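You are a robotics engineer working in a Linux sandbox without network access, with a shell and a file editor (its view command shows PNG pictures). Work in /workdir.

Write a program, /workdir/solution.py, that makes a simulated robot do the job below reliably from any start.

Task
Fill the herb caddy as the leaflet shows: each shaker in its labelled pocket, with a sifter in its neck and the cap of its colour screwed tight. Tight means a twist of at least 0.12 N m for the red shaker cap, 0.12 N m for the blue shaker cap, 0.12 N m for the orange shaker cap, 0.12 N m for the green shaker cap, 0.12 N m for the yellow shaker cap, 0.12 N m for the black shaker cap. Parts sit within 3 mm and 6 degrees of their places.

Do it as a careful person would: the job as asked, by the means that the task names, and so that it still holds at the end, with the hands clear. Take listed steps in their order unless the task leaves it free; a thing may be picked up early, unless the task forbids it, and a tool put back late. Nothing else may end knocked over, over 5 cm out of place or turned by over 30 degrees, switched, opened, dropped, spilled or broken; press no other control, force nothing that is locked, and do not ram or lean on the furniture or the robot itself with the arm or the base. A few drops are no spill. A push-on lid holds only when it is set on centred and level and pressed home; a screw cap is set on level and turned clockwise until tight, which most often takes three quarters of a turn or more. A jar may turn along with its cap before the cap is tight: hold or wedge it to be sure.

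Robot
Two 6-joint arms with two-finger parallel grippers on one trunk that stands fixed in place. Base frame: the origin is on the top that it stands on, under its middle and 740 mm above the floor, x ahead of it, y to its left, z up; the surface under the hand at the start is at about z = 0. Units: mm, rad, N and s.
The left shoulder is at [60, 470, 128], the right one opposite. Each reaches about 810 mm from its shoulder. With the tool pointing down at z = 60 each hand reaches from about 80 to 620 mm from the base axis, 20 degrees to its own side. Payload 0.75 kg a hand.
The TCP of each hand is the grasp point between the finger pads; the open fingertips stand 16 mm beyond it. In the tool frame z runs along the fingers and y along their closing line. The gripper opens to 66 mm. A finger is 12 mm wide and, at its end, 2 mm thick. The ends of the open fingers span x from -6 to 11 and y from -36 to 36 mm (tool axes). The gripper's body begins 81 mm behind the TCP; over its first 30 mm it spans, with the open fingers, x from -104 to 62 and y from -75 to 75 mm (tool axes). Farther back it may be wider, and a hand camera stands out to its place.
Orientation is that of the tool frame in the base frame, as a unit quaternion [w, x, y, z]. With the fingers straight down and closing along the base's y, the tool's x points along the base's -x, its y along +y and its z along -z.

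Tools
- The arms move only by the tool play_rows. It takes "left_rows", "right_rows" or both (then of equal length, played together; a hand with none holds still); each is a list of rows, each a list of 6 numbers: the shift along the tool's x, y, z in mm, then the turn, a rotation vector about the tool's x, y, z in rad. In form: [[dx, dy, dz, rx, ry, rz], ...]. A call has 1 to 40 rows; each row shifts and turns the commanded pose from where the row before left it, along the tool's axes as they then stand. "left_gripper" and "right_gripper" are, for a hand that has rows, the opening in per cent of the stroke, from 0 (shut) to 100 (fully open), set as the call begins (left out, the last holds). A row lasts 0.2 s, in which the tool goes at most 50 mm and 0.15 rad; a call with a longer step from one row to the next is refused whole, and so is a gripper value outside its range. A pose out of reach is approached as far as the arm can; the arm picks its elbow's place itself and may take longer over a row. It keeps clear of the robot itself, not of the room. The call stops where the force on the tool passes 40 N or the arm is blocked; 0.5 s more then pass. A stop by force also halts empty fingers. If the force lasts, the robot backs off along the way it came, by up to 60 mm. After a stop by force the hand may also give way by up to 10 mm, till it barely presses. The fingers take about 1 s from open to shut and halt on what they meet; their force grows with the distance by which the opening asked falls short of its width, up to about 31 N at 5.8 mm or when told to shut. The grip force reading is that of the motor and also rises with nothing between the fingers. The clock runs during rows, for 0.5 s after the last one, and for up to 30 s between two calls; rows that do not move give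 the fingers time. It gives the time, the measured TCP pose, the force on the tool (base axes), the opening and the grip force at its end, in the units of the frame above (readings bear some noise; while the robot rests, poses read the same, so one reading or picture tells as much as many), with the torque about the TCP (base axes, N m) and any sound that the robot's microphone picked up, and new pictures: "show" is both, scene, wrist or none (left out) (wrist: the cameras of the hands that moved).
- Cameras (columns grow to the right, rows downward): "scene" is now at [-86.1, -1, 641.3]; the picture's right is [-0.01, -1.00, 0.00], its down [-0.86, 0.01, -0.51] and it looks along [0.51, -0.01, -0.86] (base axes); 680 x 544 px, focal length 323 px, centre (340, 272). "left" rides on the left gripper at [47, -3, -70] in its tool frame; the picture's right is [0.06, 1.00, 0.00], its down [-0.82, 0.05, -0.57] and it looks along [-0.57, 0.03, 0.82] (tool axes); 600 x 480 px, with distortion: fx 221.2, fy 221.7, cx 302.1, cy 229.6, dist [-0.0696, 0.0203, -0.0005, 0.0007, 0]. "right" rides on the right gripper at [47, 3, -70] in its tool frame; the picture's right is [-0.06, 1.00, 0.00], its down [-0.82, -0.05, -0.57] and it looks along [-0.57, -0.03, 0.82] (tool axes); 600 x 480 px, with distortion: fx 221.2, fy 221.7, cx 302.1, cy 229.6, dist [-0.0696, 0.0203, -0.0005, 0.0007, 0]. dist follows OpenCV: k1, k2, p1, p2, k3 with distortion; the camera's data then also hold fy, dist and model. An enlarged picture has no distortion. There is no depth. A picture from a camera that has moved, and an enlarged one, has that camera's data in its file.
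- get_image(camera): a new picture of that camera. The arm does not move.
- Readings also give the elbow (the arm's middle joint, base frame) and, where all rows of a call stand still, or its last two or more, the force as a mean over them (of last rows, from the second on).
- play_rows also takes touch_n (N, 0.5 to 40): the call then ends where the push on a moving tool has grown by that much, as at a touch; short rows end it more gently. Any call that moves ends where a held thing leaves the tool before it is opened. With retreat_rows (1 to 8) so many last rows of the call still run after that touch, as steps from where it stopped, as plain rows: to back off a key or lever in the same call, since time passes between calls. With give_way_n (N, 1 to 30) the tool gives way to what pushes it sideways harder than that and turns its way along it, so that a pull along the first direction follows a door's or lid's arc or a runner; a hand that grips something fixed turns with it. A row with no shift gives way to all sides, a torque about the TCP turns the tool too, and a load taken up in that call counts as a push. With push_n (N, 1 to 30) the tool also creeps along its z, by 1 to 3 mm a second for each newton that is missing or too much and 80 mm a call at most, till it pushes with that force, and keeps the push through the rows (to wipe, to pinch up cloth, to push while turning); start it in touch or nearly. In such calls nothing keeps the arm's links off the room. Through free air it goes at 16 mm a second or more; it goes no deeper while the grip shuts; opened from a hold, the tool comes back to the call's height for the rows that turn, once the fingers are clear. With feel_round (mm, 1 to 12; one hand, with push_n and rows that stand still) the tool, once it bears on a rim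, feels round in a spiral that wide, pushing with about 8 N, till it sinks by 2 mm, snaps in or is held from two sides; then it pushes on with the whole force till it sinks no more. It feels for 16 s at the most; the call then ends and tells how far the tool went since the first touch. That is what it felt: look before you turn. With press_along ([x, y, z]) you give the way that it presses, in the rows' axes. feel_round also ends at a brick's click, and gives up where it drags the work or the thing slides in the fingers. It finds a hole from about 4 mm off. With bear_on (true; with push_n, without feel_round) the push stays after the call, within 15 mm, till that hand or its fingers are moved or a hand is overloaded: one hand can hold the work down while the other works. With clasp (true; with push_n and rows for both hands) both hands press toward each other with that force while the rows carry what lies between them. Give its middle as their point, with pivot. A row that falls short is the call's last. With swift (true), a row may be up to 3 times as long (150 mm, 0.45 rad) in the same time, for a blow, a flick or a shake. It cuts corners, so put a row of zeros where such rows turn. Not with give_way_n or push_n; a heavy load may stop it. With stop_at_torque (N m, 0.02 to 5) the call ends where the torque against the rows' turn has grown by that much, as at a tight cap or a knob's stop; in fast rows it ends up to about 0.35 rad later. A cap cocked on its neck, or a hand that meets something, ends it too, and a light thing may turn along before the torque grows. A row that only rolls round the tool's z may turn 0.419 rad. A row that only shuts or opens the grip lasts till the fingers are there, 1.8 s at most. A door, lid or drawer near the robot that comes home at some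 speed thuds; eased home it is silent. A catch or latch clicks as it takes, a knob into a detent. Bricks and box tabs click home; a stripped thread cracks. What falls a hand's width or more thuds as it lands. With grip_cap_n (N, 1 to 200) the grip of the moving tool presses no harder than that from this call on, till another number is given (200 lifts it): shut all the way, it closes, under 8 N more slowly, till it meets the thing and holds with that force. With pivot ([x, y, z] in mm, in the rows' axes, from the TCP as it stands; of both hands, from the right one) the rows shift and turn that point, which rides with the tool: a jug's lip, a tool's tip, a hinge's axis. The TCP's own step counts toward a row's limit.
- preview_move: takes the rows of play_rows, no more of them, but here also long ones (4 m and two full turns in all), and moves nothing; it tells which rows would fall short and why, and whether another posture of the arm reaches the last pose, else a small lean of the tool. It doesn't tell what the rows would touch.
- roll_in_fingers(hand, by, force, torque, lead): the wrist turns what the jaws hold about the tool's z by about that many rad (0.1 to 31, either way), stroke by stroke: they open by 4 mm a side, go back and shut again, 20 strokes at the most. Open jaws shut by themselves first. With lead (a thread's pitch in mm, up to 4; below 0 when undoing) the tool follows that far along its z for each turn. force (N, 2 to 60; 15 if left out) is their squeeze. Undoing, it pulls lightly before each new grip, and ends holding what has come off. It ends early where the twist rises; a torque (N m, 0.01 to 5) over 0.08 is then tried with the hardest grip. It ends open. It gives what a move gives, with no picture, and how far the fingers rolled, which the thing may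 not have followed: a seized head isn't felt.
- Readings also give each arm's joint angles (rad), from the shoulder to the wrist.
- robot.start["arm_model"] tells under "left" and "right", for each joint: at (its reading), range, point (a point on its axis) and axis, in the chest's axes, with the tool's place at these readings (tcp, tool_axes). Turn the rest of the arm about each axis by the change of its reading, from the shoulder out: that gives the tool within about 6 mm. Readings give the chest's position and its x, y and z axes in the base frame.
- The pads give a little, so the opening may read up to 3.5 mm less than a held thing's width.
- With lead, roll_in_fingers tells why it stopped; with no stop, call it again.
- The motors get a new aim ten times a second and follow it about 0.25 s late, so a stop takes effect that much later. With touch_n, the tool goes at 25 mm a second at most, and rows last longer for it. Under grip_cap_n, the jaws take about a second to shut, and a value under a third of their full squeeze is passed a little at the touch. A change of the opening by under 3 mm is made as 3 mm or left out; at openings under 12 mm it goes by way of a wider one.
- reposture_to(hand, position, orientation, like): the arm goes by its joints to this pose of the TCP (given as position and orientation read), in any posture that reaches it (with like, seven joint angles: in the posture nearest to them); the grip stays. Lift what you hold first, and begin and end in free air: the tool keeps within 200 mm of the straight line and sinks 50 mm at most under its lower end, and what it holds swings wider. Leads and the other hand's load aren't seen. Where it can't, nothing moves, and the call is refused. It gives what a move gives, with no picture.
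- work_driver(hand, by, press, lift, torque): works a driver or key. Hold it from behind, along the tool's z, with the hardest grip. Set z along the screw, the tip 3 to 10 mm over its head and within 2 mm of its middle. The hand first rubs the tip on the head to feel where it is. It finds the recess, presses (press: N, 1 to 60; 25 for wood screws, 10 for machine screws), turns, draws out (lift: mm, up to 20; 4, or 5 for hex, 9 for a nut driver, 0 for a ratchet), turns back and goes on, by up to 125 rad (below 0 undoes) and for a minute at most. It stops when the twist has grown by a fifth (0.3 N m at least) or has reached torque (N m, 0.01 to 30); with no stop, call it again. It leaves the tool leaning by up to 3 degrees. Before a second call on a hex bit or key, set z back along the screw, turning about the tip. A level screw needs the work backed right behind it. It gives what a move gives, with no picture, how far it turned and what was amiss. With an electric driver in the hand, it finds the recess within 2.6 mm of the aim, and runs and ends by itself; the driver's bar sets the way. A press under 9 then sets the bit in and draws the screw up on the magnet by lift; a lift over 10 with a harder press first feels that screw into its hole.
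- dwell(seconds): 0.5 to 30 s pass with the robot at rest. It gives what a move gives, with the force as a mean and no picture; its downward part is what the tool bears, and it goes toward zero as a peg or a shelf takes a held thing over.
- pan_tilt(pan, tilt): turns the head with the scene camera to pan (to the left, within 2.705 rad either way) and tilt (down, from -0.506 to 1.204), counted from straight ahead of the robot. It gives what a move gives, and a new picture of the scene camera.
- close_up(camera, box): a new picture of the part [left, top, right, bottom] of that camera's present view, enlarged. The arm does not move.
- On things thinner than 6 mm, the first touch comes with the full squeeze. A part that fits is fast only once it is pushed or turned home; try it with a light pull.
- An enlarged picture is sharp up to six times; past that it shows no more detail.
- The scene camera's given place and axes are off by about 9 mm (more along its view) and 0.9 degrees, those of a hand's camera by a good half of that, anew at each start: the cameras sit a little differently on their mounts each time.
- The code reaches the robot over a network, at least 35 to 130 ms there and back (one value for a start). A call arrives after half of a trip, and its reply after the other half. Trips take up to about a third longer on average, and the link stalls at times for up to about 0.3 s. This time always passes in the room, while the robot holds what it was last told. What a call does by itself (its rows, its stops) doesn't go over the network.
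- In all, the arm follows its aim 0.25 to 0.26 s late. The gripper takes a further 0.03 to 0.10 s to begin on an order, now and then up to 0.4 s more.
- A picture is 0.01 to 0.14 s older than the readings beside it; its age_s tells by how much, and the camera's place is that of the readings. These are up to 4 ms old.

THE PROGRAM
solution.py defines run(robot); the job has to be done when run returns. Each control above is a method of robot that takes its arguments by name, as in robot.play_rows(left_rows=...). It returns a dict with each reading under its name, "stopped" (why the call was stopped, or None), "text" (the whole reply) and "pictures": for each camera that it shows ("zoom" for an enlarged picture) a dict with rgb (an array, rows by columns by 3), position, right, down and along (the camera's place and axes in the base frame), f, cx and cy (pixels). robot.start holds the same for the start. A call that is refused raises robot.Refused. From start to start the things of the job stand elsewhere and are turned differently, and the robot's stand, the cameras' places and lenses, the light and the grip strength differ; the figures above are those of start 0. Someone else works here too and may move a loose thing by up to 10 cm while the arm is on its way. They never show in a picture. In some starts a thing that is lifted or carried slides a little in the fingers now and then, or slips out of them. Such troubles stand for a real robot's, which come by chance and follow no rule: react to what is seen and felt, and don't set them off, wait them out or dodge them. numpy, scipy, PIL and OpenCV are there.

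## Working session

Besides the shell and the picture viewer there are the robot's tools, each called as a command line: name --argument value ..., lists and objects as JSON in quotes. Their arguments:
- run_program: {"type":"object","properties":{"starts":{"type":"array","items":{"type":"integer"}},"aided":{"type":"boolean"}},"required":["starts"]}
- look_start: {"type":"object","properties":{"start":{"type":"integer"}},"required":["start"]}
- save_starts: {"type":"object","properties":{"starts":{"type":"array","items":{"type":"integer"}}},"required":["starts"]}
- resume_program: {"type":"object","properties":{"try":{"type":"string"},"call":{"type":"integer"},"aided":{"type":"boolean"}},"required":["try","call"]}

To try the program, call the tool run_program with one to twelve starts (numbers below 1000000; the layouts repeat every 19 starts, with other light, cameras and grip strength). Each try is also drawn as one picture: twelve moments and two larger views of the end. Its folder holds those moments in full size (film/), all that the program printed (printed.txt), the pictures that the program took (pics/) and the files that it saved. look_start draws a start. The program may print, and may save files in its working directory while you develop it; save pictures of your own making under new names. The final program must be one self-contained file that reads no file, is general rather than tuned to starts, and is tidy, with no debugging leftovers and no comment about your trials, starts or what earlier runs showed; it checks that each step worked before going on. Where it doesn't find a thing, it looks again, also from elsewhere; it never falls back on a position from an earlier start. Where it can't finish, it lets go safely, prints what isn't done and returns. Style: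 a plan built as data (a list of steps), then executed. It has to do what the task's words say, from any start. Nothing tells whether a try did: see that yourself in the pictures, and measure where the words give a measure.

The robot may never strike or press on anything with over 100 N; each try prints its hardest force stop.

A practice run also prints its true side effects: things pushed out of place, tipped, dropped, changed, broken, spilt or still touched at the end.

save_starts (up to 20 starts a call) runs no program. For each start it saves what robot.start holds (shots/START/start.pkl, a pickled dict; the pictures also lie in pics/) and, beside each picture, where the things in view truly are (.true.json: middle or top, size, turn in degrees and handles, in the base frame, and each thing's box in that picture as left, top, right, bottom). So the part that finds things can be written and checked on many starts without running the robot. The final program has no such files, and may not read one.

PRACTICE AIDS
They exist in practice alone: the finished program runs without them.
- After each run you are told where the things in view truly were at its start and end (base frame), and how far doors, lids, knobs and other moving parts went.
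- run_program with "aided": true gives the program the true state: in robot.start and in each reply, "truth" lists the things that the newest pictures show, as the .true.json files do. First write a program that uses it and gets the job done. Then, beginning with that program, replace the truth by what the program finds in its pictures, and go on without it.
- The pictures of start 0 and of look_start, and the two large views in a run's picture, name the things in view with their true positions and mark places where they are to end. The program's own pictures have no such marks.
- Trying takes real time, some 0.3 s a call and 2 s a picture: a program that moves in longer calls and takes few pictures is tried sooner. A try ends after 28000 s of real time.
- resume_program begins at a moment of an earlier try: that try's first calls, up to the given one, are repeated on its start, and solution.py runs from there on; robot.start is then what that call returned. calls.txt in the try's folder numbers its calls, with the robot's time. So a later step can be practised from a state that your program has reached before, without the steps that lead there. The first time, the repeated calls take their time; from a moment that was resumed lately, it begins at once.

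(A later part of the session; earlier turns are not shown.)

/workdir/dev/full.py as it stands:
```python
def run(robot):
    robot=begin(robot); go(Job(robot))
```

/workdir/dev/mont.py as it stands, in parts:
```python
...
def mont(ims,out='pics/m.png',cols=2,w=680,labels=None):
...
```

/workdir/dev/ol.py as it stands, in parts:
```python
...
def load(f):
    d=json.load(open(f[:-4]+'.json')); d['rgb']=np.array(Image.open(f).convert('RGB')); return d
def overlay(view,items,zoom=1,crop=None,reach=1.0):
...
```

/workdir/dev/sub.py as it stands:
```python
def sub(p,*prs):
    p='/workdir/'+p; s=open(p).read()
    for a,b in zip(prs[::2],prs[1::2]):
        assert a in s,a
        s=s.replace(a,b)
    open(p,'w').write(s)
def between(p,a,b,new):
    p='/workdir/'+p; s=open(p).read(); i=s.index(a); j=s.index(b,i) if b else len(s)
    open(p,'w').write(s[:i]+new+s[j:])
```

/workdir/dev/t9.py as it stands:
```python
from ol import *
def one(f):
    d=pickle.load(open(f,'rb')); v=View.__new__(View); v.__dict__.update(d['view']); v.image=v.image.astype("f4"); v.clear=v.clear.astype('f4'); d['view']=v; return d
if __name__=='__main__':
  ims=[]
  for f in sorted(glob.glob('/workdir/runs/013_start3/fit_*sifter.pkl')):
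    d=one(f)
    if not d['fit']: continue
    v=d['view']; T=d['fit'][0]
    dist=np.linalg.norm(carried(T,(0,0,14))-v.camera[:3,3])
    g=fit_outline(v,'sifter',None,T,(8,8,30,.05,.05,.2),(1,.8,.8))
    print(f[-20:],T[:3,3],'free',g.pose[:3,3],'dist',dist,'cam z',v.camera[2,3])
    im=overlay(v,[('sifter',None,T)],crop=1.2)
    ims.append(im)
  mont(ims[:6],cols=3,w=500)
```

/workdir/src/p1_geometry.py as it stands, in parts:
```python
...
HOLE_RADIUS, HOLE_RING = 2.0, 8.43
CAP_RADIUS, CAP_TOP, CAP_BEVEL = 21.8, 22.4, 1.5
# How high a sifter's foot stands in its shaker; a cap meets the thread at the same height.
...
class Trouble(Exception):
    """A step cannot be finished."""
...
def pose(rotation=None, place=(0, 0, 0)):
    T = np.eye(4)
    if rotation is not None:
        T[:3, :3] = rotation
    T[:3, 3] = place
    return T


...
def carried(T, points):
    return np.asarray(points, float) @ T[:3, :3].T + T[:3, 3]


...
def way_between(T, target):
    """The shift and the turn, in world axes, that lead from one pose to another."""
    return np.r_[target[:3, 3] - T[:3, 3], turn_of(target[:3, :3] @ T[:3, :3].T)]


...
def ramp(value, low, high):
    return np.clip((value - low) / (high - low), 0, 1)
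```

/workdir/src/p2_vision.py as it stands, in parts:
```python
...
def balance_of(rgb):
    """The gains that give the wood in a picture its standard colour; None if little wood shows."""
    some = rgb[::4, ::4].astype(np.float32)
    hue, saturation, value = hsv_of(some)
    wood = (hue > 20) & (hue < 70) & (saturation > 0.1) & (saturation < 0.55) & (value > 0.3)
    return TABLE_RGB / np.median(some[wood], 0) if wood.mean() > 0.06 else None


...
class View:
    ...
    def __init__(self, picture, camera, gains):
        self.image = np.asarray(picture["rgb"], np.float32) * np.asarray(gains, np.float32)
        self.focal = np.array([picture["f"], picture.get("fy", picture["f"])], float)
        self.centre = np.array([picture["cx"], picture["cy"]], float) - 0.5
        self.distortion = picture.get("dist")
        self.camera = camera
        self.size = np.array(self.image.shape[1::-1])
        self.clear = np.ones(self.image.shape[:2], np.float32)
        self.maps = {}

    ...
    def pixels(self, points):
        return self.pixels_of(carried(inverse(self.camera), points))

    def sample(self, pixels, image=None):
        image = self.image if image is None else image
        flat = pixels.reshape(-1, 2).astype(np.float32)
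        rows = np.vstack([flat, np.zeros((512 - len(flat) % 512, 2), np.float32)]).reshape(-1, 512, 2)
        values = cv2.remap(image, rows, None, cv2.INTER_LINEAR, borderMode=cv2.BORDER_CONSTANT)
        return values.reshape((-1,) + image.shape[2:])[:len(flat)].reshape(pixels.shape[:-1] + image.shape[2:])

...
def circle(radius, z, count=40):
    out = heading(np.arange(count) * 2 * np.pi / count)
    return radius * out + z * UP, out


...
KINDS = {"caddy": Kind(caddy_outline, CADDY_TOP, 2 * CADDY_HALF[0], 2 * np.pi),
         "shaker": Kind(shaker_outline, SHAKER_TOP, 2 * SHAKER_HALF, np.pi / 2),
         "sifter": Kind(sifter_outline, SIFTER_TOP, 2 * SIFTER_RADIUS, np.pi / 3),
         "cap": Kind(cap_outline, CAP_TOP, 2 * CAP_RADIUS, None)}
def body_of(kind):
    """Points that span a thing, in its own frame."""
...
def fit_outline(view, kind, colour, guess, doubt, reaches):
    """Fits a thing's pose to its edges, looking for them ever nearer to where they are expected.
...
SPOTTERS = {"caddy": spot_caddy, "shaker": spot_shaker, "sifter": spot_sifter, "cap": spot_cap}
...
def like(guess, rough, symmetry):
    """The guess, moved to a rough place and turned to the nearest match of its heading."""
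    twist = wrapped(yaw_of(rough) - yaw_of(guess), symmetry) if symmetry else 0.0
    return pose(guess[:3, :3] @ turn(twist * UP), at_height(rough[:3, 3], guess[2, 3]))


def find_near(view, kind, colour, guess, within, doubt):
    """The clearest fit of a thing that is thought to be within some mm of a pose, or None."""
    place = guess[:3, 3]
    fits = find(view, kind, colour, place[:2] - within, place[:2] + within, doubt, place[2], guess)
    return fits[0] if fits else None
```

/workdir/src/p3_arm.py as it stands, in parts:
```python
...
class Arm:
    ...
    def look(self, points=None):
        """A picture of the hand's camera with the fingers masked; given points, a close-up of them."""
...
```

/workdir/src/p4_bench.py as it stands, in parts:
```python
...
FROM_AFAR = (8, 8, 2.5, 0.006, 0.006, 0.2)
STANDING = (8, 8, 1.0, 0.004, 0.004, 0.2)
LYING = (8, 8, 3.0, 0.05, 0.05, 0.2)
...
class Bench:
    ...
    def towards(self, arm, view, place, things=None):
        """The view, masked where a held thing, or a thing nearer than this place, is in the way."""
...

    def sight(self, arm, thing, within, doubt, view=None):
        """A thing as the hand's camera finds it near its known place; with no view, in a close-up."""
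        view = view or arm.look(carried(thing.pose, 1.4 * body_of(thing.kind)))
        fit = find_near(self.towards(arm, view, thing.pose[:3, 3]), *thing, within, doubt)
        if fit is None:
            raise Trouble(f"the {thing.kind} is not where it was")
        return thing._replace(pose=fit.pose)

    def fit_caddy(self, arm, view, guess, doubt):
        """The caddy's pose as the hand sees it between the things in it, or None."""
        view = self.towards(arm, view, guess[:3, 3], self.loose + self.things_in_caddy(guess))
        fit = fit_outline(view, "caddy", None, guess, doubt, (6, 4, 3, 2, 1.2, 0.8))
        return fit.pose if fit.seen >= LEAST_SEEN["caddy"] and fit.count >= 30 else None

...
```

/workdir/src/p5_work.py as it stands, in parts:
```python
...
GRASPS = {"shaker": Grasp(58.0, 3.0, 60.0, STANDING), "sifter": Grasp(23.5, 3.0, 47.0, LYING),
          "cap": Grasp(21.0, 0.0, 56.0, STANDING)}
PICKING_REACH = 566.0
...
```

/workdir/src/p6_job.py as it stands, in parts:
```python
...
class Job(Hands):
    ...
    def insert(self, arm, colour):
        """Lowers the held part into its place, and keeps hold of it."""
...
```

View /workdir/pics/m.png

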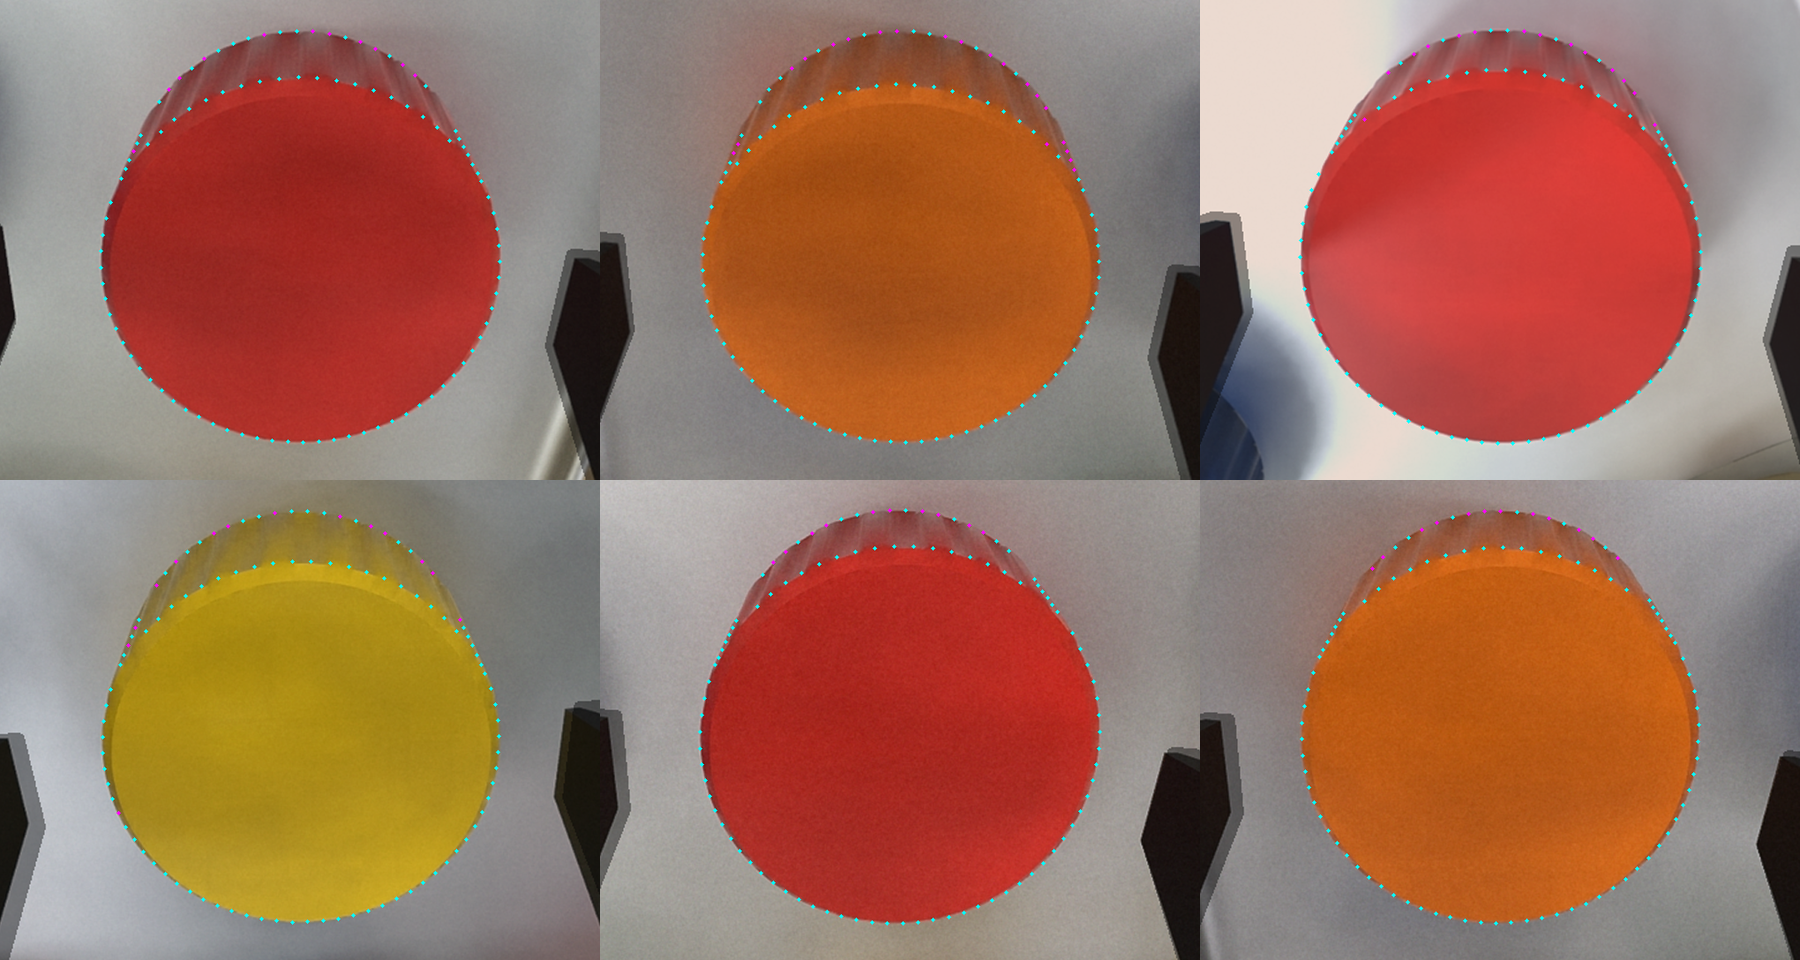

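```bash
cd /workdir && python3 - <<'E'
import json,glob
for s in (0,1,2):
    fs=glob.glob(f'shots/{s}/**/*scene*.true.json',recursive=True)+glob.glob(f'shots/{s}/*.true.json')
    d=json.load(open(fs[0]))
    for t in (d if isinstance(d,list) else d.get('things',d)):
        print(s,{k:v for k,v in t.items() if k!='box'})
    print()
E
grep -h "see cap" runs/025_start*/out.txt | head -40
```

```text
0 {'name': 'bamboo herb caddy', 'centre': [306.0, 25.0, 17.0], 'size': [240.0, 170.0, 34.0], 'yaw': 19.0, 'tilt': 0, 'foot_top_z': [0.0, 34.0]}
0 {'name': 'garlic shaker', 'centre': [407.0, 371.0, 41.0], 'size': [42.0, 42.0, 74.0], 'yaw': -95.0, 'tilt': 0, 'foot_top_z': [4.0, 78.0]}
0 {'name': 'white sifter', 'centre': [261.0, 371.0, 11.0], 'size': [36.0, 36.0, 14.0], 'yaw': -90.0, 'tilt': 0, 'foot_top_z': [4.0, 18.0]}
0 {'name': 'oregano shaker', 'centre': [407.0, 299.0, 41.0], 'size': [42.0, 42.0, 74.0], 'yaw': -86.0, 'tilt': 0, 'foot_top_z': [4.0, 78.0]}
0 {'name': 'white sifter', 'centre': [261.0, 299.0, 11.0], 'size': [36.0, 36.0, 14.0], 'yaw': -90.0, 'tilt': 0, 'foot_top_z': [4.0, 18.0]}
0 {'name': 'salt shaker', 'centre': [407.0, 227.0, 41.0], 'size': [42.0, 42.0, 74.0], 'yaw': -82.0, 'tilt': 0, 'foot_top_z': [4.0, 78.0]}
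0 {'name': 'white sifter', 'centre': [261.0, 227.0, 11.0], 'size': [36.0, 36.0, 14.0], 'yaw': -90.0, 'tilt': 0, 'foot_top_z': [4.0, 18.0]}
0 {'name': 'chilli shaker', 'centre': [394.0, -178.0, 41.0], 'size': [42.0, 42.0, 74.0], 'yaw': -95.0, 'tilt': 0, 'foot_top_z': [4.0, 78.0]}
0 {'name': 'white sifter', 'centre': [248.0, -178.0, 11.0], 'size': [36.0, 36.0, 14.0], 'yaw': -90.0, 'tilt': 0, 'foot_top_z': [4.0, 18.0]}
0 {'name': 'pepper shaker', 'centre': [394.0, -250.0, 41.0], 'size': [42.0, 42.0, 74.0], 'yaw': -86.0, 'tilt': 0, 'foot_top_z': [4.0, 78.0]}
0 {'name': 'white sifter', 'centre': [172.0, -294.0, 7.0], 'size': [36.0, 36.0, 14.0], 'yaw': 154.0, 'tilt': 0, 'foot_top_z': [0.0, 14.0]}
0 {'name': 'seasoning shaker', 'centre': [394.0, -322.0, 41.0], 'size': [42.0, 42.0, 74.0], 'yaw': -82.0, 'tilt': 0, 'foot_top_z': [4.0, 78.0]}
0 {'name': 'white sifter', 'centre': [248.0, -322.0, 11.0], 'size': [36.0, 36.0, 14.0], 'yaw': -90.0, 'tilt': 0, 'foot_top_z': [4.0, 18.0]}
0 {'name': 'red shaker cap', 'centre': [334.0, 371.0, 15.0], 'size': [44.0, 44.0, 22.0], 'yaw': -90.0, 'tilt': 0, 'foot_top_z': [4.0, 27.0]}
0 {'name': 'blue shaker cap', 'centre': [334.0, 299.0, 15.0], 'size': [44.0, 44.0, 22.0], 'yaw': -90.0, 'tilt': 0, 'foot_top_z': [4.0, 27.0]}
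0 {'name': 'orange shaker cap', 'centre': [334.0, 227.0, 15.0], 'size': [44.0, 44.0, 22.0], 'yaw': -90.0, 'tilt': 0, 'foot_top_z': [4.0, 27.0]}

1 {'name': 'bamboo herb caddy', 'centre': [362.0, 15.0, 17.0], 'size': [240.0, 170.0, 34.0], 'yaw': -90.0, 'tilt': 0, 'foot_top_z': [0.0, 34.0]}
1 {'name': 'garlic shaker', 'centre': [400.0, 388.0, 41.0], 'size': [42.0, 42.0, 74.0], 'yaw': -94.0, 'tilt': 0, 'foot_top_z': [4.0, 78.0]}
1 {'name': 'white sifter', 'centre': [254.0, 387.0, 11.0], 'size': [36.0, 36.0, 14.0], 'yaw': -89.0, 'tilt': 0, 'foot_top_z': [4.0, 18.0]}
1 {'name': 'oregano shaker', 'centre': [400.0, 316.0, 41.0], 'size': [42.0, 42.0, 74.0], 'yaw': -85.0, 'tilt': 0, 'foot_top_z': [4.0, 78.0]}
1 {'name': 'white sifter', 'centre': [254.0, 315.0, 11.0], 'size': [36.0, 36.0, 14.0], 'yaw': -89.0, 'tilt': 0, 'foot_top_z': [4.0, 18.0]}
1 {'name': 'salt shaker', 'centre': [401.0, 244.0, 41.0], 'size': [42.0, 42.0, 74.0], 'yaw': -81.0, 'tilt': 0, 'foot_top_z': [4.0, 78.0]}
1 {'name': 'white sifter', 'centre': [255.0, 243.0, 11.0], 'size': [36.0, 36.0, 14.0], 'yaw': -89.0, 'tilt': 0, 'foot_top_z': [4.0, 18.0]}
1 {'name': 'chilli shaker', 'centre': [394.0, -178.0, 41.0], 'size': [42.0, 42.0, 74.0], 'yaw': -95.0, 'tilt': 0, 'foot_top_z': [4.0, 78.0]}
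1 {'name': 'white sifter', 'centre': [248.0, -178.0, 11.0], 'size': [36.0, 36.0, 14.0], 'yaw': -90.0, 'tilt': 0, 'foot_top_z': [4.0, 18.0]}
1 {'name': 'pepper shaker', 'centre': [394.0, -250.0, 41.0], 'size': [42.0, 42.0, 74.0], 'yaw': -86.0, 'tilt': 0, 'foot_top_z': [4.0, 78.0]}
1 {'name': 'white sifter', 'centre': [263.0, -292.0, 11.0], 'size': [36.0, 36.0, 14.0], 'yaw': -21.0, 'tilt': 0, 'foot_top_z': [4.0, 18.0]}
1 {'name': 'seasoning shaker', 'centre': [394.0, -322.0, 41.0], 'size': [42.0, 42.0, 74.0], 'yaw': -82.0, 'tilt': 0, 'foot_top_z': [4.0, 78.0]}
1 {'name': 'white sifter', 'centre': [172.0, -279.0, 7.0], 'size': [36.0, 36.0, 14.0], 'yaw': -27.0, 'tilt': 0, 'foot_top_z': [0.0, 14.0]}
1 {'name': 'red shaker cap', 'centre': [327.0, 388.0, 15.0], 'size': [44.0, 44.0, 22.0], 'yaw': -89.0, 'tilt': 0, 'foot_top_z': [4.0, 27.0]}
1 {'name': 'blue shaker cap', 'centre': [327.0, 316.0, 15.0], 'size': [44.0, 44.0, 22.0], 'yaw': -89.0, 'tilt': 0, 'foot_top_z': [4.0, 27.0]}
1 {'name': 'orange shaker cap', 'centre': [328.0, 244.0, 15.0], 'size': [44.0, 44.0, 22.0], 'yaw': -89.0, 'tilt': 0, 'foot_top_z': [4.0, 27.0]}

2 {'name': 'bamboo herb caddy', 'centre': [330.0, -21.0, 17.0], 'size': [240.0, 170.0, 34.0], 'yaw': 95.0, 'tilt': 0, 'foot_top_z': [0.0, 34.0]}
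2 {'name': 'garlic shaker', 'centre': [394.0, 333.0, 41.0], 'size': [42.0, 42.0, 74.0], 'yaw': -91.0, 'tilt': 0, 'foot_top_z': [4.0, 78.0]}
2 {'name': 'white sifter', 'centre': [248.0, 324.0, 11.0], 'size': [36.0, 36.0, 14.0], 'yaw': -86.0, 'tilt': 0, 'foot_top_z': [4.0, 18.0]}
2 {'name': 'oregano shaker', 'centre': [398.0, 261.0, 41.0], 'size': [42.0, 42.0, 74.0], 'yaw': -82.0, 'tilt': 0, 'foot_top_z': [4.0, 78.0]}
2 {'name': 'white sifter', 'centre': [252.0, 252.0, 11.0], 'size': [36.0, 36.0, 14.0], 'yaw': -86.0, 'tilt': 0, 'foot_top_z': [4.0, 18.0]}
2 {'name': 'salt shaker', 'centre': [403.0, 189.0, 41.0], 'size': [42.0, 42.0, 74.0], 'yaw': -78.0, 'tilt': 0, 'foot_top_z': [4.0, 78.0]}
2 {'name': 'white sifter', 'centre': [257.0, 181.0, 11.0], 'size': [36.0, 36.0, 14.0], 'yaw': -86.0, 'tilt': 0, 'foot_top_z': [4.0, 18.0]}
2 {'name': 'chilli shaker', 'centre': [400.0, -230.0, 41.0], 'size': [42.0, 42.0, 74.0], 'yaw': -96.0, 'tilt': 0, 'foot_top_z': [4.0, 78.0]}
2 {'name': 'white sifter', 'centre': [254.0, -229.0, 11.0], 'size': [36.0, 36.0, 14.0], 'yaw': -91.0, 'tilt': 0, 'foot_top_z': [4.0, 18.0]}
2 {'name': 'pepper shaker', 'centre': [400.0, -302.0, 41.0], 'size': [42.0, 42.0, 74.0], 'yaw': -87.0, 'tilt': 0, 'foot_top_z': [4.0, 78.0]}
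2 {'name': 'white sifter', 'centre': [108.0, -336.0, 7.0], 'size': [36.0, 36.0, 14.0], 'yaw': -40.0, 'tilt': 0, 'foot_top_z': [0.0, 14.0]}
2 {'name': 'seasoning shaker', 'centre': [399.0, -374.0, 41.0], 'size': [42.0, 42.0, 74.0], 'yaw': -83.0, 'tilt': 0, 'foot_top_z': [4.0, 78.0]}
2 {'name': 'white sifter', 'centre': [179.0, -395.0, 7.0], 'size': [36.0, 36.0, 14.0], 'yaw': -80.0, 'tilt': 0, 'foot_top_z': [0.0, 14.0]}
2 {'name': 'red shaker cap', 'centre': [321.0, 329.0, 15.0], 'size': [44.0, 44.0, 22.0], 'yaw': -86.0, 'tilt': 0, 'foot_top_z': [4.0, 27.0]}
2 {'name': 'blue shaker cap', 'centre': [325.0, 257.0, 15.0], 'size': [44.0, 44.0, 22.0], 'yaw': -86.0, 'tilt': 0, 'foot_top_z': [4.0, 27.0]}
2 {'name': 'orange shaker cap', 'centre': [330.0, 185.0, 15.0], 'size': [44.0, 44.0, 22.0], 'yaw': -86.0, 'tilt': 0, 'foot_top_z': [4.0, 27.0]}

      see cap green w20 [-1.4 -1.   0.8 -0.   0.   2.7] s0.85 n78 #140
      see cap green w8 [-0.3  0.2  0.2  0.  -0.4  5.2] s0.84 n83 #142
      see cap green w8 [-0.1 -0.   1.3  1.7 -0.7  6. ] s0.88 n67 #148
      see cap green w8 [ 0.6 -0.  -1.   0.1 -0.3  2.3] s0.99 n76 #150
      see cap red w20 [-2.5 -1.3 -0.  -0.   0.1 -5.6] s0.91 n82 #158
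      see cap red w8 NONE #160
      see cap orange w20 [-1.4 -0.1  0.7 -0.  -0.1  5.2] s0.74 n67 #173
      see cap orange w8 [-0.8 -0.1  1.  -0.1 -0.3 -8.2] s0.80 n78 #175
      see cap orange w8 [ 0.5 -0.6  1.2 -1.4  0.5  0.5] s0.57 n43 #181
      see cap orange w8 [ 1.1  0.1 -2.6  0.2  3.3 -2. ] s0.77 n61 #183
      see cap yellow w20 [-4.   0.2  0.3  0.  -0.2 -3.1] s0.89 n77 #191
      see cap yellow w8 [-0.3 -0.2  1.1  0.  -0.5 -0.1] s0.87 n86 #193
      see cap yellow w8 [0.1 0.3 0.1 0.8 0.1 0.4] s0.96 n78 #198
      see cap yellow w8 [-0.   0.1  0.1 -0.2 -0.1  3.1] s0.93 n74 #200
      see cap black w20 [-4.2  0.2  0.2 -0.1 -0.2 -2.8] s0.91 n78 #207
      see cap black w8 [-0.3 -0.4  0.3  0.  -0.2 -5.6] s0.78 n77 #209
      see cap black w8 [ 0.3  1.1  0.2  1.4 -0.5  4.4] s0.81 n62 #215
      see cap black w8 [ 0.1 -0.1 -0.1 -0.6 -0.6 -1.5] s0.72 n56 #217
      see cap blue w20 [-1.7 -0.7  0.2 -0.  -0.   6.4] s0.78 n72 #225
      see cap blue w8 [-1.  -0.1  1.   0.1 -0.3 -9.5] s0.80 n80 #227
      see cap blue w8 [ 0.9 -1.1  0.  -1.6 -0.8 -1.5] s0.77 n61 #232
      see cap blue w8 [-0.4  0.   0.5  0.2  0.2 -1.1] s0.97 n76 #234
      see cap green w20 [-1.   0.6  0.2 -0.2 -0.2  1.8] s0.82 n78 #166
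      see cap green w8 [ 0.4 -0.8  1.5  0.1  0.  -2.3] s0.72 n72 #168
      see cap green w8 [-0.5  0.9  0.7  1.3 -0.9  2.7] s0.92 n70 #173
      see cap green w8 [-0.   0.1  0.1 -0.1 -0.4 -0.9] s0.95 n74 #175
      see cap red w20 [-2.5 -1.4  0.2 -0.   0.   0.9] s0.91 n87 #183
      see cap red w8 [-0.5 -0.1  1.1 -0.1 -0.3  1.7] s0.85 n87 #185
      see cap red w8 [ 0.9 -0.6  1.2 -0.8 -0.8  0.7] s0.80 n59 #190
      see cap red w8 [-0.   0.   0.1 -0.2 -0.1 -0.3] s1.00 n75 #192
      see cap orange w20 [-1.6 -0.6 -0.1 -0.  -0.1 -0.2] s0.74 n72 #199
      see cap orange w8 NONE #201
      see cap yellow w20 [-0.7  1.   0.9  0.  -0.1  7. ] s0.76 n71 #214
      see cap yellow w8 [-0.7 -0.8  1.5 -0.  -0.  -0.2] s0.72 n73 #216
      see cap yellow w8 [-1.1 -0.3  1.2  1.2 -0.9  0.7] s0.97 n74 #221
      see cap yellow w8 [ 0.  -0.   0.3  0.3  0.3  6.6] s0.86 n68 #223
      see cap black w20 [-0.6  0.1  0.2  0.  -0.2  3.7] s0.85 n79 #230
      see cap black w8 [ 0.3 -0.2 -0.1 -0.1 -0.1 -2.7] s0.45 n45 #232
      see cap black w8 [-0.7  0.5  1.1  1.9 -0.9 -1.2] s0.83 n63 #238
      see cap black w8 [-0.1 -0.   0.1  0.5  0.   3.1] s0.71 n54 #240
```

```bash
cd /workdir && cat > dev/t15.py <<'E'
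from t9 import *
ims=[]
for f in ['runs/025_start2/fit_0043_sifter.pkl','runs/025_start2/fit_0056_sifter.pkl','runs/025_start5/fit_0276_shaker.pkl']+sorted(glob.glob('runs/025_*/fit_*shaker.pkl')):
    d=one(f); v=d['view']; k=d['kind']
    px=v.sample(v.pixels(carried(d['guess'],circle(13,14,6)[0])))
    R=SPOTTERS[k](v,d['colour'],d['guess'][:2,3]-d['within'],d['guess'][:2,3]+d['within'],d['guess'][2,3])
    fits=[fit_outline(v,k,d['colour'],g,d['doubt'],(1.5,1.2,1,.8) if k=='sifter' else (5,4,3,2,1.2,.8)) for g in [d['guess']]+[like(d['guess'],r,KINDS[k].symmetry) for r in R]]
    b=max(fits,key=clarity)
    print(f[5:],d['colour'],d['within'],px.mean(0) if k=='sifter' else '',[(round(x.seen,2),x.count) for x in fits],way_between(d['guess'],b.pose)[:3])
    ims.append(overlay(v,[(k,d['colour'],b.pose)],crop=1.3))
mont(ims[:12],cols=4,w=450)
E
python3 dev/t15.py
```

```text
025_start2/fit_0043_sifter.pkl None 20 [196.3  178.99 171.34] [(np.float64(0.21), 20), (np.float64(0.54), 50)] [-2.91 -0.8   3.14]
025_start2/fit_0056_sifter.pkl None 20 [193.53 174.01 162.76] [(np.float64(0.24), 23), (np.float64(0.49), 46)] [-3.1  -0.64  1.4 ]
025_start5/fit_0276_shaker.pkl orange 20  [(np.float64(0.48), 52)] [-3.66 -0.53  0.68]
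025_start0/fit_0250_shaker.pkl green 8  [(np.float64(0.85), 71)] [-0.2   0.14 -6.02]
025_start0/fit_0276_shaker.pkl orange 20  [(np.float64(0.5), 56)] [-2.31 -0.84 -0.6 ]
025_start1/fit_0297_shaker.pkl orange 20  [(np.float64(0.5), 56)] [0.23 0.51 0.67]
025_start2/fit_0256_shaker.pkl red 8  [(np.float64(0.89), 73)] [1.16 2.46 1.36]
025_start2/fit_0265_shaker.pkl orange 20  [(np.float64(0.6), 67)] [-0.75  0.59  0.73]
025_start2/fit_0317_shaker.pkl blue 20  [(np.float64(0.61), 60)] [-2.51  0.86  0.76]
025_start3/fit_0286_shaker.pkl orange 8  [(np.float64(0.81), 74)] [-0.1  -0.73 -4.63]
025_start4/fit_0256_shaker.pkl green 8  [(np.float64(0.79), 66), (np.float64(0.83), 70)] [-0.12  0.4  -3.  ]
025_start4/fit_0304_shaker.pkl yellow 8  [(np.float64(0.78), 67), (np.float64(0.33), 30), (np.float64(0.5), 44)] [ 0.22  0.48 -5.38]
025_start4/fit_0306_shaker.pkl yellow 8  [(np.float64(0.87), 82), (np.float64(0.91), 86), (np.float64(0.88), 86)] [ 0.02 -0.03 -5.37]
025_start5/fit_0267_shaker.pkl red 8  [(np.float64(0.87), 67), (np.float64(0.94), 72), (np.float64(0.39), 35)] [ 2.76 -0.09  1.97]
025_start5/fit_0276_shaker.pkl orange 20  [(np.float64(0.48), 52)] [-3.66 -0.53  0.68]
025_start5/fit_0313_shaker.pkl black 8  [(np.float64(0.76), 68), (np.float64(0.26), 18), (np.float64(0.34), 25), (np.float64(0.52), 46)] [  1.43  -0.58 -10.02]
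```

View /workdir/pics/m.png

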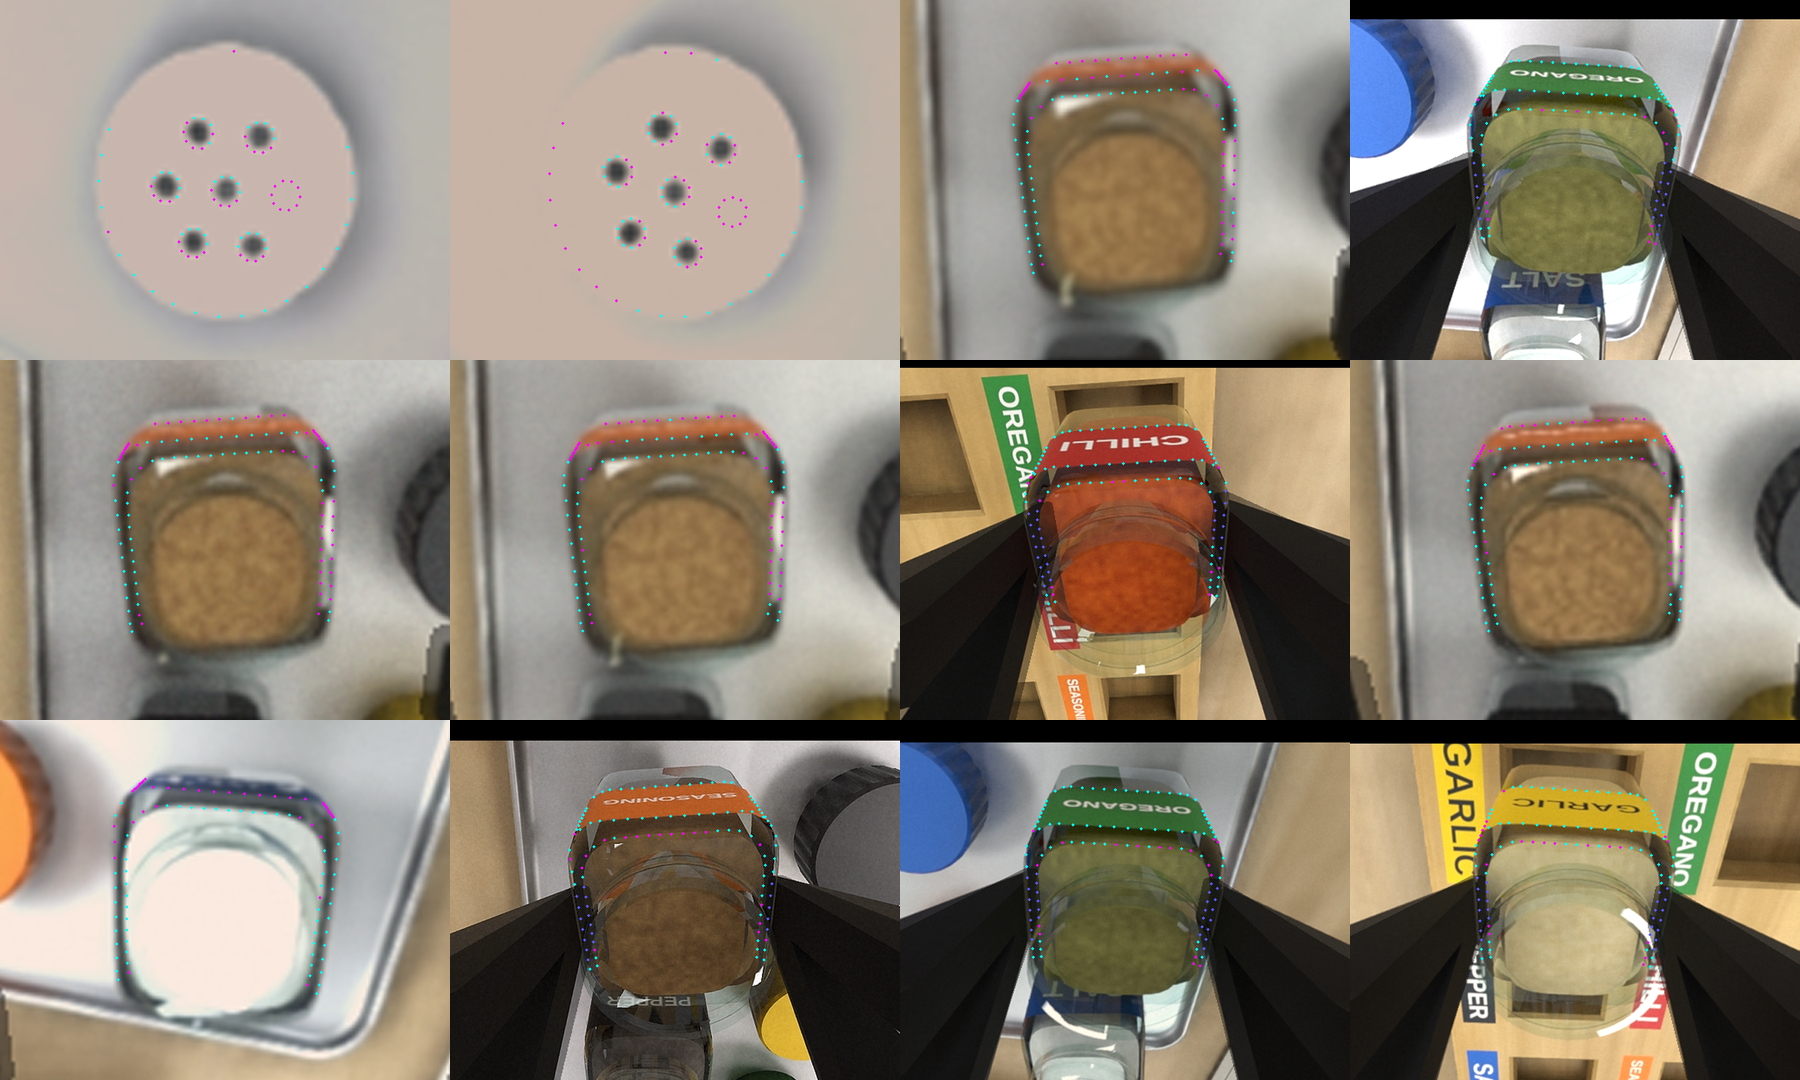

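```bash
cd /workdir && python3 - <<'E'
import sys; sys.path.insert(0,'dev')
from sub import *
sub('src/p1_geometry.py','CAP_RADIUS, CAP_TOP, CAP_BEVEL = 21.8,','CAP_RADIUS, CAP_TOP, CAP_BEVEL = 21.9,')
sub('src/p2_vision.py','''(saturation < 0.55) & (value > 0.3)''','''(saturation < 0.55) & (value > 0.3) & (value < 0.97)''',
'''        self.image = np.asarray(picture["rgb"], np.float32) * np.asarray(gains, np.float32)
''','''        raw = np.asarray(picture["rgb"], np.float32)
        self.image = raw * np.asarray(gains, np.float32)
        glare = ramp(raw.min(2, keepdims=True), 205, 240)
        self.image += glare * (self.image.max(2, keepdims=True) - self.image)
''')
sub('src/p4_bench.py','STANDING = (8, 8, 1.0,','STANDING = (8, 8, 2.5,')
between('src/p4_bench.py','    def sight(self','    def fit_caddy','''    def sight(self, arm, thing, within, doubt, view=None):
        """A thing as the hand's camera finds it near its known place: in a given view, else in a close-up."""
        fit = view and find_near(self.towards(arm, view, thing.pose[:3, 3]), *thing, within, doubt)
        if fit is None:
            view = arm.look(carried(thing.pose, (1 + within / 20) * body_of(thing.kind) * [1, 1, 0.8]))
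            fit = find_near(self.towards(arm, view, thing.pose[:3, 3]), *thing, within, doubt)
        if fit is None:
            raise Trouble(f"the {thing.kind} is not where it was")
        return thing._replace(pose=fit.pose)

''')
sub('src/p5_work.py','56.0, STANDING)}','56.0, LYING)}')
E
grep -n "STANDING" src/*.py; dev/build.sh dev/full.py
```

```text
src/p4_bench.py:16:STANDING = (8, 8, 2.5, 0.004, 0.004, 0.2)
src/p4_bench.py:100:        fits = find(view, "caddy", None, *ZONES[0], (30, 30, 12, 0.02, 0.02, 0.2) if first else STANDING, 0.0)
src/p4_bench.py:181:                seen = self.fit_caddy(arm, view, rough, STANDING)
src/p5_work.py:6:GRASPS = {"shaker": Grasp(58.0, 3.0, 60.0, STANDING), "sifter": Grasp(23.5, 3.0, 47.0, LYING),
src/p6_job.py:181:        seen = self.sight(arm, Thing(kind, colour, place), 10, STANDING if kind == "shaker" else LYING).pose
1708 solution.py
```

run_program --starts '[0,3,4,9,12]' --aided true

```text
start 0: the program ran to its end; ended at 1058 s after 707 calls; force stops 0; side effects: none; picture: runs/026_start0/film.png
truly, at the start (base frame, mm): bamboo herb caddy middle [306.0, 25.0, 17.0], turned 19.0 degrees; garlic shaker middle [407.0, 371.0, 41.0], turned -95.0 degrees; white sifter middle [261.0, 371.0, 11.0], turned -90.0 degrees; oregano shaker middle [407.0, 299.0, 41.0], turned -86.0 degrees; white sifter middle [261.0, 299.0, 11.0], turned -90.0 degrees; salt shaker middle [407.0, 227.0, 41.0], turned -82.0 degrees; white sifter middle [261.0, 227.0, 11.0], turned -90.0 degrees; chilli shaker middle [394.0, -178.0, 41.0], turned -95.0 degrees; white sifter middle [248.0, -178.0, 11.0], turned -90.0 degrees; pepper shaker middle [394.0, -250.0, 41.0], turned -86.0 degrees; white sifter middle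 [172.0, -294.0, 7.0], turned 154.0 degrees; seasoning shaker middle [394.0, -322.0, 41.0], turned -82.0 degrees; white sifter middle [248.0, -322.0, 11.0], turned -90.0 degrees; red shaker cap middle [334.0, 371.0, 15.0], turned -90.0 degrees; blue shaker cap middle [334.0, 299.0, 15.0], turned -90.0 degrees; orange shaker cap middle [334.0, 227.0, 15.0], turned -90.0 degrees
truly, at the end (base frame, mm): bamboo herb caddy middle [306.0, 26.0, 17.0], turned 20.0 degrees; garlic shaker middle [245.0, -30.0, 49.0], turned -162.0 degrees; oregano shaker middle [217.0, 48.0, 49.0], turned -162.0 degrees; salt shaker middle [388.0, 21.0, 49.0], turned -72.0 degrees; chilli shaker middle [289.0, 73.0, 49.0], turned 19.0 degrees; pepper shaker middle [317.0, -5.0, 49.0], turned -163.0 degrees; white sifter middle [317.0, -5.0, 87.0], turned 101.0 degrees; seasoning shaker middle [360.0, 98.0, 49.0], turned 18.0 degrees; white sifter middle [245.0, -30.0, 87.0], turned 86.0 degrees; red shaker cap middle [289.0, 73.0, 86.0], turned -139.0 degrees; blue shaker cap middle [388.0, 21.0, 86.0], turned -121.0 degrees; orange shaker cap middle [360.0, 98.0, 86.0], turned -118.0 degrees; green shaker cap middle [217.0, 48.0, 86.0], turned -65.0 degrees; yellow shaker cap middle [245.0, -30.0, 86.0], turned -81.0 degrees; black shaker cap middle [317.0, -5.0, 86.0], turned -90.0 degrees; first steel tray middle [333.0, 299.0, 6.0], turned -90.0 degrees

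start 3: the program ran to its end; ended at 411 s after 294 calls; force stops 0; side effects: none; picture: runs/026_start3/film.png
truly, at the start (base frame, mm): bamboo herb caddy middle [358.0, -83.0, 17.0], turned 158.0 degrees; garlic shaker middle [456.0, 301.0, 41.0], turned -95.0 degrees; white sifter middle [310.0, 302.0, 11.0], turned -90.0 degrees; oregano shaker middle [456.0, 229.0, 41.0], turned -86.0 degrees; white sifter middle [310.0, 230.0, 11.0], turned -90.0 degrees; salt shaker middle [455.0, 157.0, 41.0], turned -82.0 degrees; white sifter middle [309.0, 158.0, 11.0], turned -90.0 degrees; chilli shaker middle [456.0, -284.0, 41.0], turned -97.0 degrees; white sifter middle [310.0, -280.0, 11.0], turned -92.0 degrees; pepper shaker middle [454.0, -356.0, 41.0], turned -88.0 degrees; white sifter middle [308.0, -352.0, 11.0], turned -92.0 degrees; seasoning shaker middle [452.0, -428.0, 41.0], turned -84.0 degrees; white sifter middle [210.0, -376.0, 7.0], turned -145.0 degrees; red shaker cap middle [383.0, 302.0, 15.0], turned -90.0 degrees; blue shaker cap middle [383.0, 230.0, 15.0], turned -90.0 degrees; orange shaker cap middle [382.0, 158.0, 15.0], turned -90.0 degrees
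truly, at the end (base frame, mm): bamboo herb caddy middle [358.0, -83.0, 17.0], turned 159.0 degrees; garlic shaker middle [456.0, 301.0, 41.0], turned -95.0 degrees; white sifter middle [310.0, 302.0, 11.0], turned -90.0 degrees; oregano shaker middle [411.0, -158.0, 49.0], turned 158.0 degrees; white sifter middle [310.0, 230.0, 11.0], turned -90.0 degrees; salt shaker middle [298.0, -26.0, 49.0], turned 159.0 degrees; white sifter middle [309.0, 158.0, 11.0], turned -90.0 degrees; chilli shaker middle [341.0, -130.0, 49.0], turned 158.0 degrees; white sifter middle [310.0, -280.0, 11.0], turned -92.0 degrees; pepper shaker middle [448.0, -299.0, 25.0], turned -136.0 degrees; white sifter middle [308.0, -352.0, 11.0], turned -92.0 degrees; seasoning shaker middle [268.0, -102.0, 49.0], turned -22.0 degrees; white sifter middle [210.0, -376.0, 7.0], turned -145.0 degrees; red shaker cap middle [383.0, 302.0, 15.0], turned -90.0 degrees; blue shaker cap middle [383.0, 230.0, 15.0], turned -90.0 degrees; orange shaker cap middle [382.0, 158.0, 15.0], turned -90.0 degrees

start 4: the program ran to its end; ended at 1222 s after 795 calls; force stops 0; side effects: none; picture: runs/026_start4/film.png
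truly, at the start (base frame, mm): bamboo herb caddy middle [327.0, 12.0, 17.0], turned -93.0 degrees; garlic shaker middle [380.0, 395.0, 41.0], turned -89.0 degrees; white sifter middle [234.0, 379.0, 11.0], turned -84.0 degrees; oregano shaker middle [388.0, 323.0, 41.0], turned -80.0 degrees; white sifter middle [242.0, 307.0, 11.0], turned -84.0 degrees; salt shaker middle [396.0, 252.0, 41.0], turned -76.0 degrees; white sifter middle [250.0, 235.0, 11.0], turned -84.0 degrees; chilli shaker middle [402.0, -183.0, 41.0], turned -95.0 degrees; white sifter middle [256.0, -183.0, 11.0], turned -90.0 degrees; pepper shaker middle [401.0, -255.0, 41.0], turned -86.0 degrees; white sifter middle [243.0, -354.0, 11.0], turned 24.0 degrees; seasoning shaker middle [401.0, -327.0, 41.0], turned -82.0 degrees; white sifter middle [89.0, -263.0, 7.0], turned 50.0 degrees; red shaker cap middle [307.0, 387.0, 15.0], turned -84.0 degrees; blue shaker cap middle [315.0, 315.0, 15.0], turned -84.0 degrees; orange shaker cap middle [323.0, 244.0, 15.0], turned -84.0 degrees
truly, at the end (base frame, mm): bamboo herb caddy middle [325.0, 13.0, 17.0], turned -92.0 degrees; garlic shaker middle [295.0, 91.0, 49.0], turned -3.0 degrees; oregano shaker middle [378.0, 88.0, 49.0], turned 89.0 degrees; salt shaker middle [291.0, -62.0, 49.0], turned 0.0 degrees; chilli shaker middle [375.0, 13.0, 49.0], turned -92.0 degrees; pepper shaker middle [294.0, 14.0, 49.0], turned -91.0 degrees; seasoning shaker middle [373.0, -64.0, 49.0], turned 177.0 degrees; red shaker cap middle [375.0, 13.0, 86.0], turned -127.0 degrees; blue shaker cap middle [291.0, -62.0, 86.0], turned -125.0 degrees; orange shaker cap middle [373.0, -64.0, 86.0], turned 151.0 degrees; green shaker cap middle [378.0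, 88.0, 86.0], turned 53.0 degrees; yellow shaker cap middle [295.0, 91.0, 86.0], turned 59.0 degrees; black shaker cap middle [294.0, 14.0, 86.0], turned -79.0 degrees; first steel tray middle [314.0, 315.0, 6.0], turned -84.0 degrees; letter r block middle [294.0, 555.0, 13.0], turned -176.0 degrees; second steel tray middle [327.0, -255.0, 6.0], turned -90.0 degrees

start 9: the program ran to its end; ended at 802 s after 520 calls; force stops 0; side effects: none; picture: runs/026_start9/film.png
truly, at the start (base frame, mm): bamboo herb caddy middle [323.0, -7.0, 17.0], turned 180.0 degrees; garlic shaker middle [405.0, 384.0, 41.0], turned -95.0 degrees; white sifter middle [259.0, 385.0, 11.0], turned -90.0 degrees; oregano shaker middle [405.0, 312.0, 41.0], turned -86.0 degrees; white sifter middle [259.0, 313.0, 11.0], turned -90.0 degrees; salt shaker middle [405.0, 240.0, 41.0], turned -82.0 degrees; white sifter middle [259.0, 241.0, 11.0], turned -90.0 degrees; chilli shaker middle [394.0, -178.0, 41.0], turned -95.0 degrees; white sifter middle [248.0, -178.0, 11.0], turned -90.0 degrees; pepper shaker middle [394.0, -250.0, 41.0], turned -86.0 degrees; white sifter middle [255.0, -313.0, 11.0], turned -167.0 degrees; seasoning shaker middle [394.0, -322.0, 41.0], turned -82.0 degrees; white sifter middle [97.0, -298.0, 7.0], turned 28.0 degrees; red shaker cap middle [332.0, 385.0, 15.0], turned -90.0 degrees; blue shaker cap middle [332.0, 313.0, 15.0], turned -90.0 degrees; orange shaker cap middle [332.0, 241.0, 15.0], turned -90.0 degrees
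truly, at the end (base frame, mm): bamboo herb caddy middle [312.0, 3.0, 17.0], turned 176.0 degrees; garlic shaker middle [391.0, 31.0, 49.0], turned -3.0 degrees; white sifter middle [390.0, 31.0, 87.0], turned -46.0 degrees; oregano shaker middle [387.0, -52.0, 51.0], turned 176.0 degrees; white sifter middle [314.0, 35.0, 87.0], turned 30.0 degrees; salt shaker middle [238.0, 40.0, 49.0], turned 86.0 degrees; white sifter middle [238.0, 39.0, 87.0], turned 134.0 degrees; chilli shaker middle [320.0, -47.0, 53.0], turned 177.0 degrees; pepper shaker middle [314.0, 35.0, 49.0], turned -4.0 degrees; seasoning shaker middle [233.0, -42.0, 49.0], turned -5.0 degrees; white sifter middle [392.0, -52.0, 89.0], turned -100.0 degrees; red shaker cap middle [346.0, -49.0, 82.0], turned -68.0 degrees; blue shaker cap middle [332.0, 313.0, 15.0], turned -90.0 degrees; orange shaker cap middle [233.0, -42.0, 86.0], turned -147.0 degrees; green shaker cap middle [321.0, -178.0, 15.0], turned -90.0 degrees; yellow shaker cap middle [321.0, -250.0, 15.0], turned -90.0 degrees

start 12: the program ran to its end; ended at 556 s after 396 calls; force stops 6, the hardest at 42 N; side effects: none; picture: runs/026_start12/film.png
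truly, at the start (base frame, mm): bamboo herb caddy middle [335.0, -14.0, 17.0], turned 28.0 degrees; garlic shaker middle [444.0, 342.0, 41.0], turned -95.0 degrees; white sifter middle [298.0, 342.0, 11.0], turned -90.0 degrees; oregano shaker middle [444.0, 270.0, 41.0], turned -86.0 degrees; white sifter middle [298.0, 270.0, 11.0], turned -90.0 degrees; salt shaker middle [444.0, 198.0, 41.0], turned -82.0 degrees; white sifter middle [298.0, 198.0, 11.0], turned -90.0 degrees; chilli shaker middle [449.0, -229.0, 41.0], turned -96.0 degrees; white sifter middle [303.0, -226.0, 11.0], turned -91.0 degrees; pepper shaker middle [447.0, -301.0, 41.0], turned -87.0 degrees; white sifter middle [273.0, -276.0, 11.0], turned 179.0 degrees; seasoning shaker middle [446.0, -373.0, 41.0], turned -83.0 degrees; white sifter middle [164.0, -288.0, 7.0], turned 176.0 degrees; red shaker cap middle [371.0, 342.0, 15.0], turned -90.0 degrees; blue shaker cap middle [371.0, 270.0, 15.0], turned -90.0 degrees; orange shaker cap middle [371.0, 198.0, 15.0], turned -90.0 degrees
truly, at the end (base frame, mm): bamboo herb caddy middle [314.0, -44.0, 17.0], turned 28.0 degrees; garlic shaker middle [444.0, 342.0, 41.0], turned -95.0 degrees; white sifter middle [298.0, 342.0, 11.0], turned -90.0 degrees; oregano shaker middle [222.0, -35.0, 49.0], turned -151.0 degrees; white sifter middle [298.0, 270.0, 11.0], turned -90.0 degrees; salt shaker middle [396.0, -35.0, 49.0], turned -152.0 degrees; white sifter middle [298.0, 198.0, 11.0], turned -90.0 degrees; chilli shaker middle [290.0, 1.0, 49.0], turned 119.0 degrees; white sifter middle [302.0, -227.0, 11.0], turned -91.0 degrees; pepper shaker middle [416.0, -309.0, 25.0], turned 6.0 degrees; white sifter middle [272.0, -276.0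, 11.0], turned 179.0 degrees; seasoning shaker middle [358.0, 36.0, 49.0], turned 28.0 degrees; white sifter middle [164.0, -288.0, 7.0], turned 176.0 degrees; red shaker cap middle [371.0, 342.0, 15.0], turned -90.0 degrees; blue shaker cap middle [371.0, 270.0, 15.0], turned -90.0 degrees; orange shaker cap middle [371.0, 198.0, 15.0], turned -90.0 degrees
```

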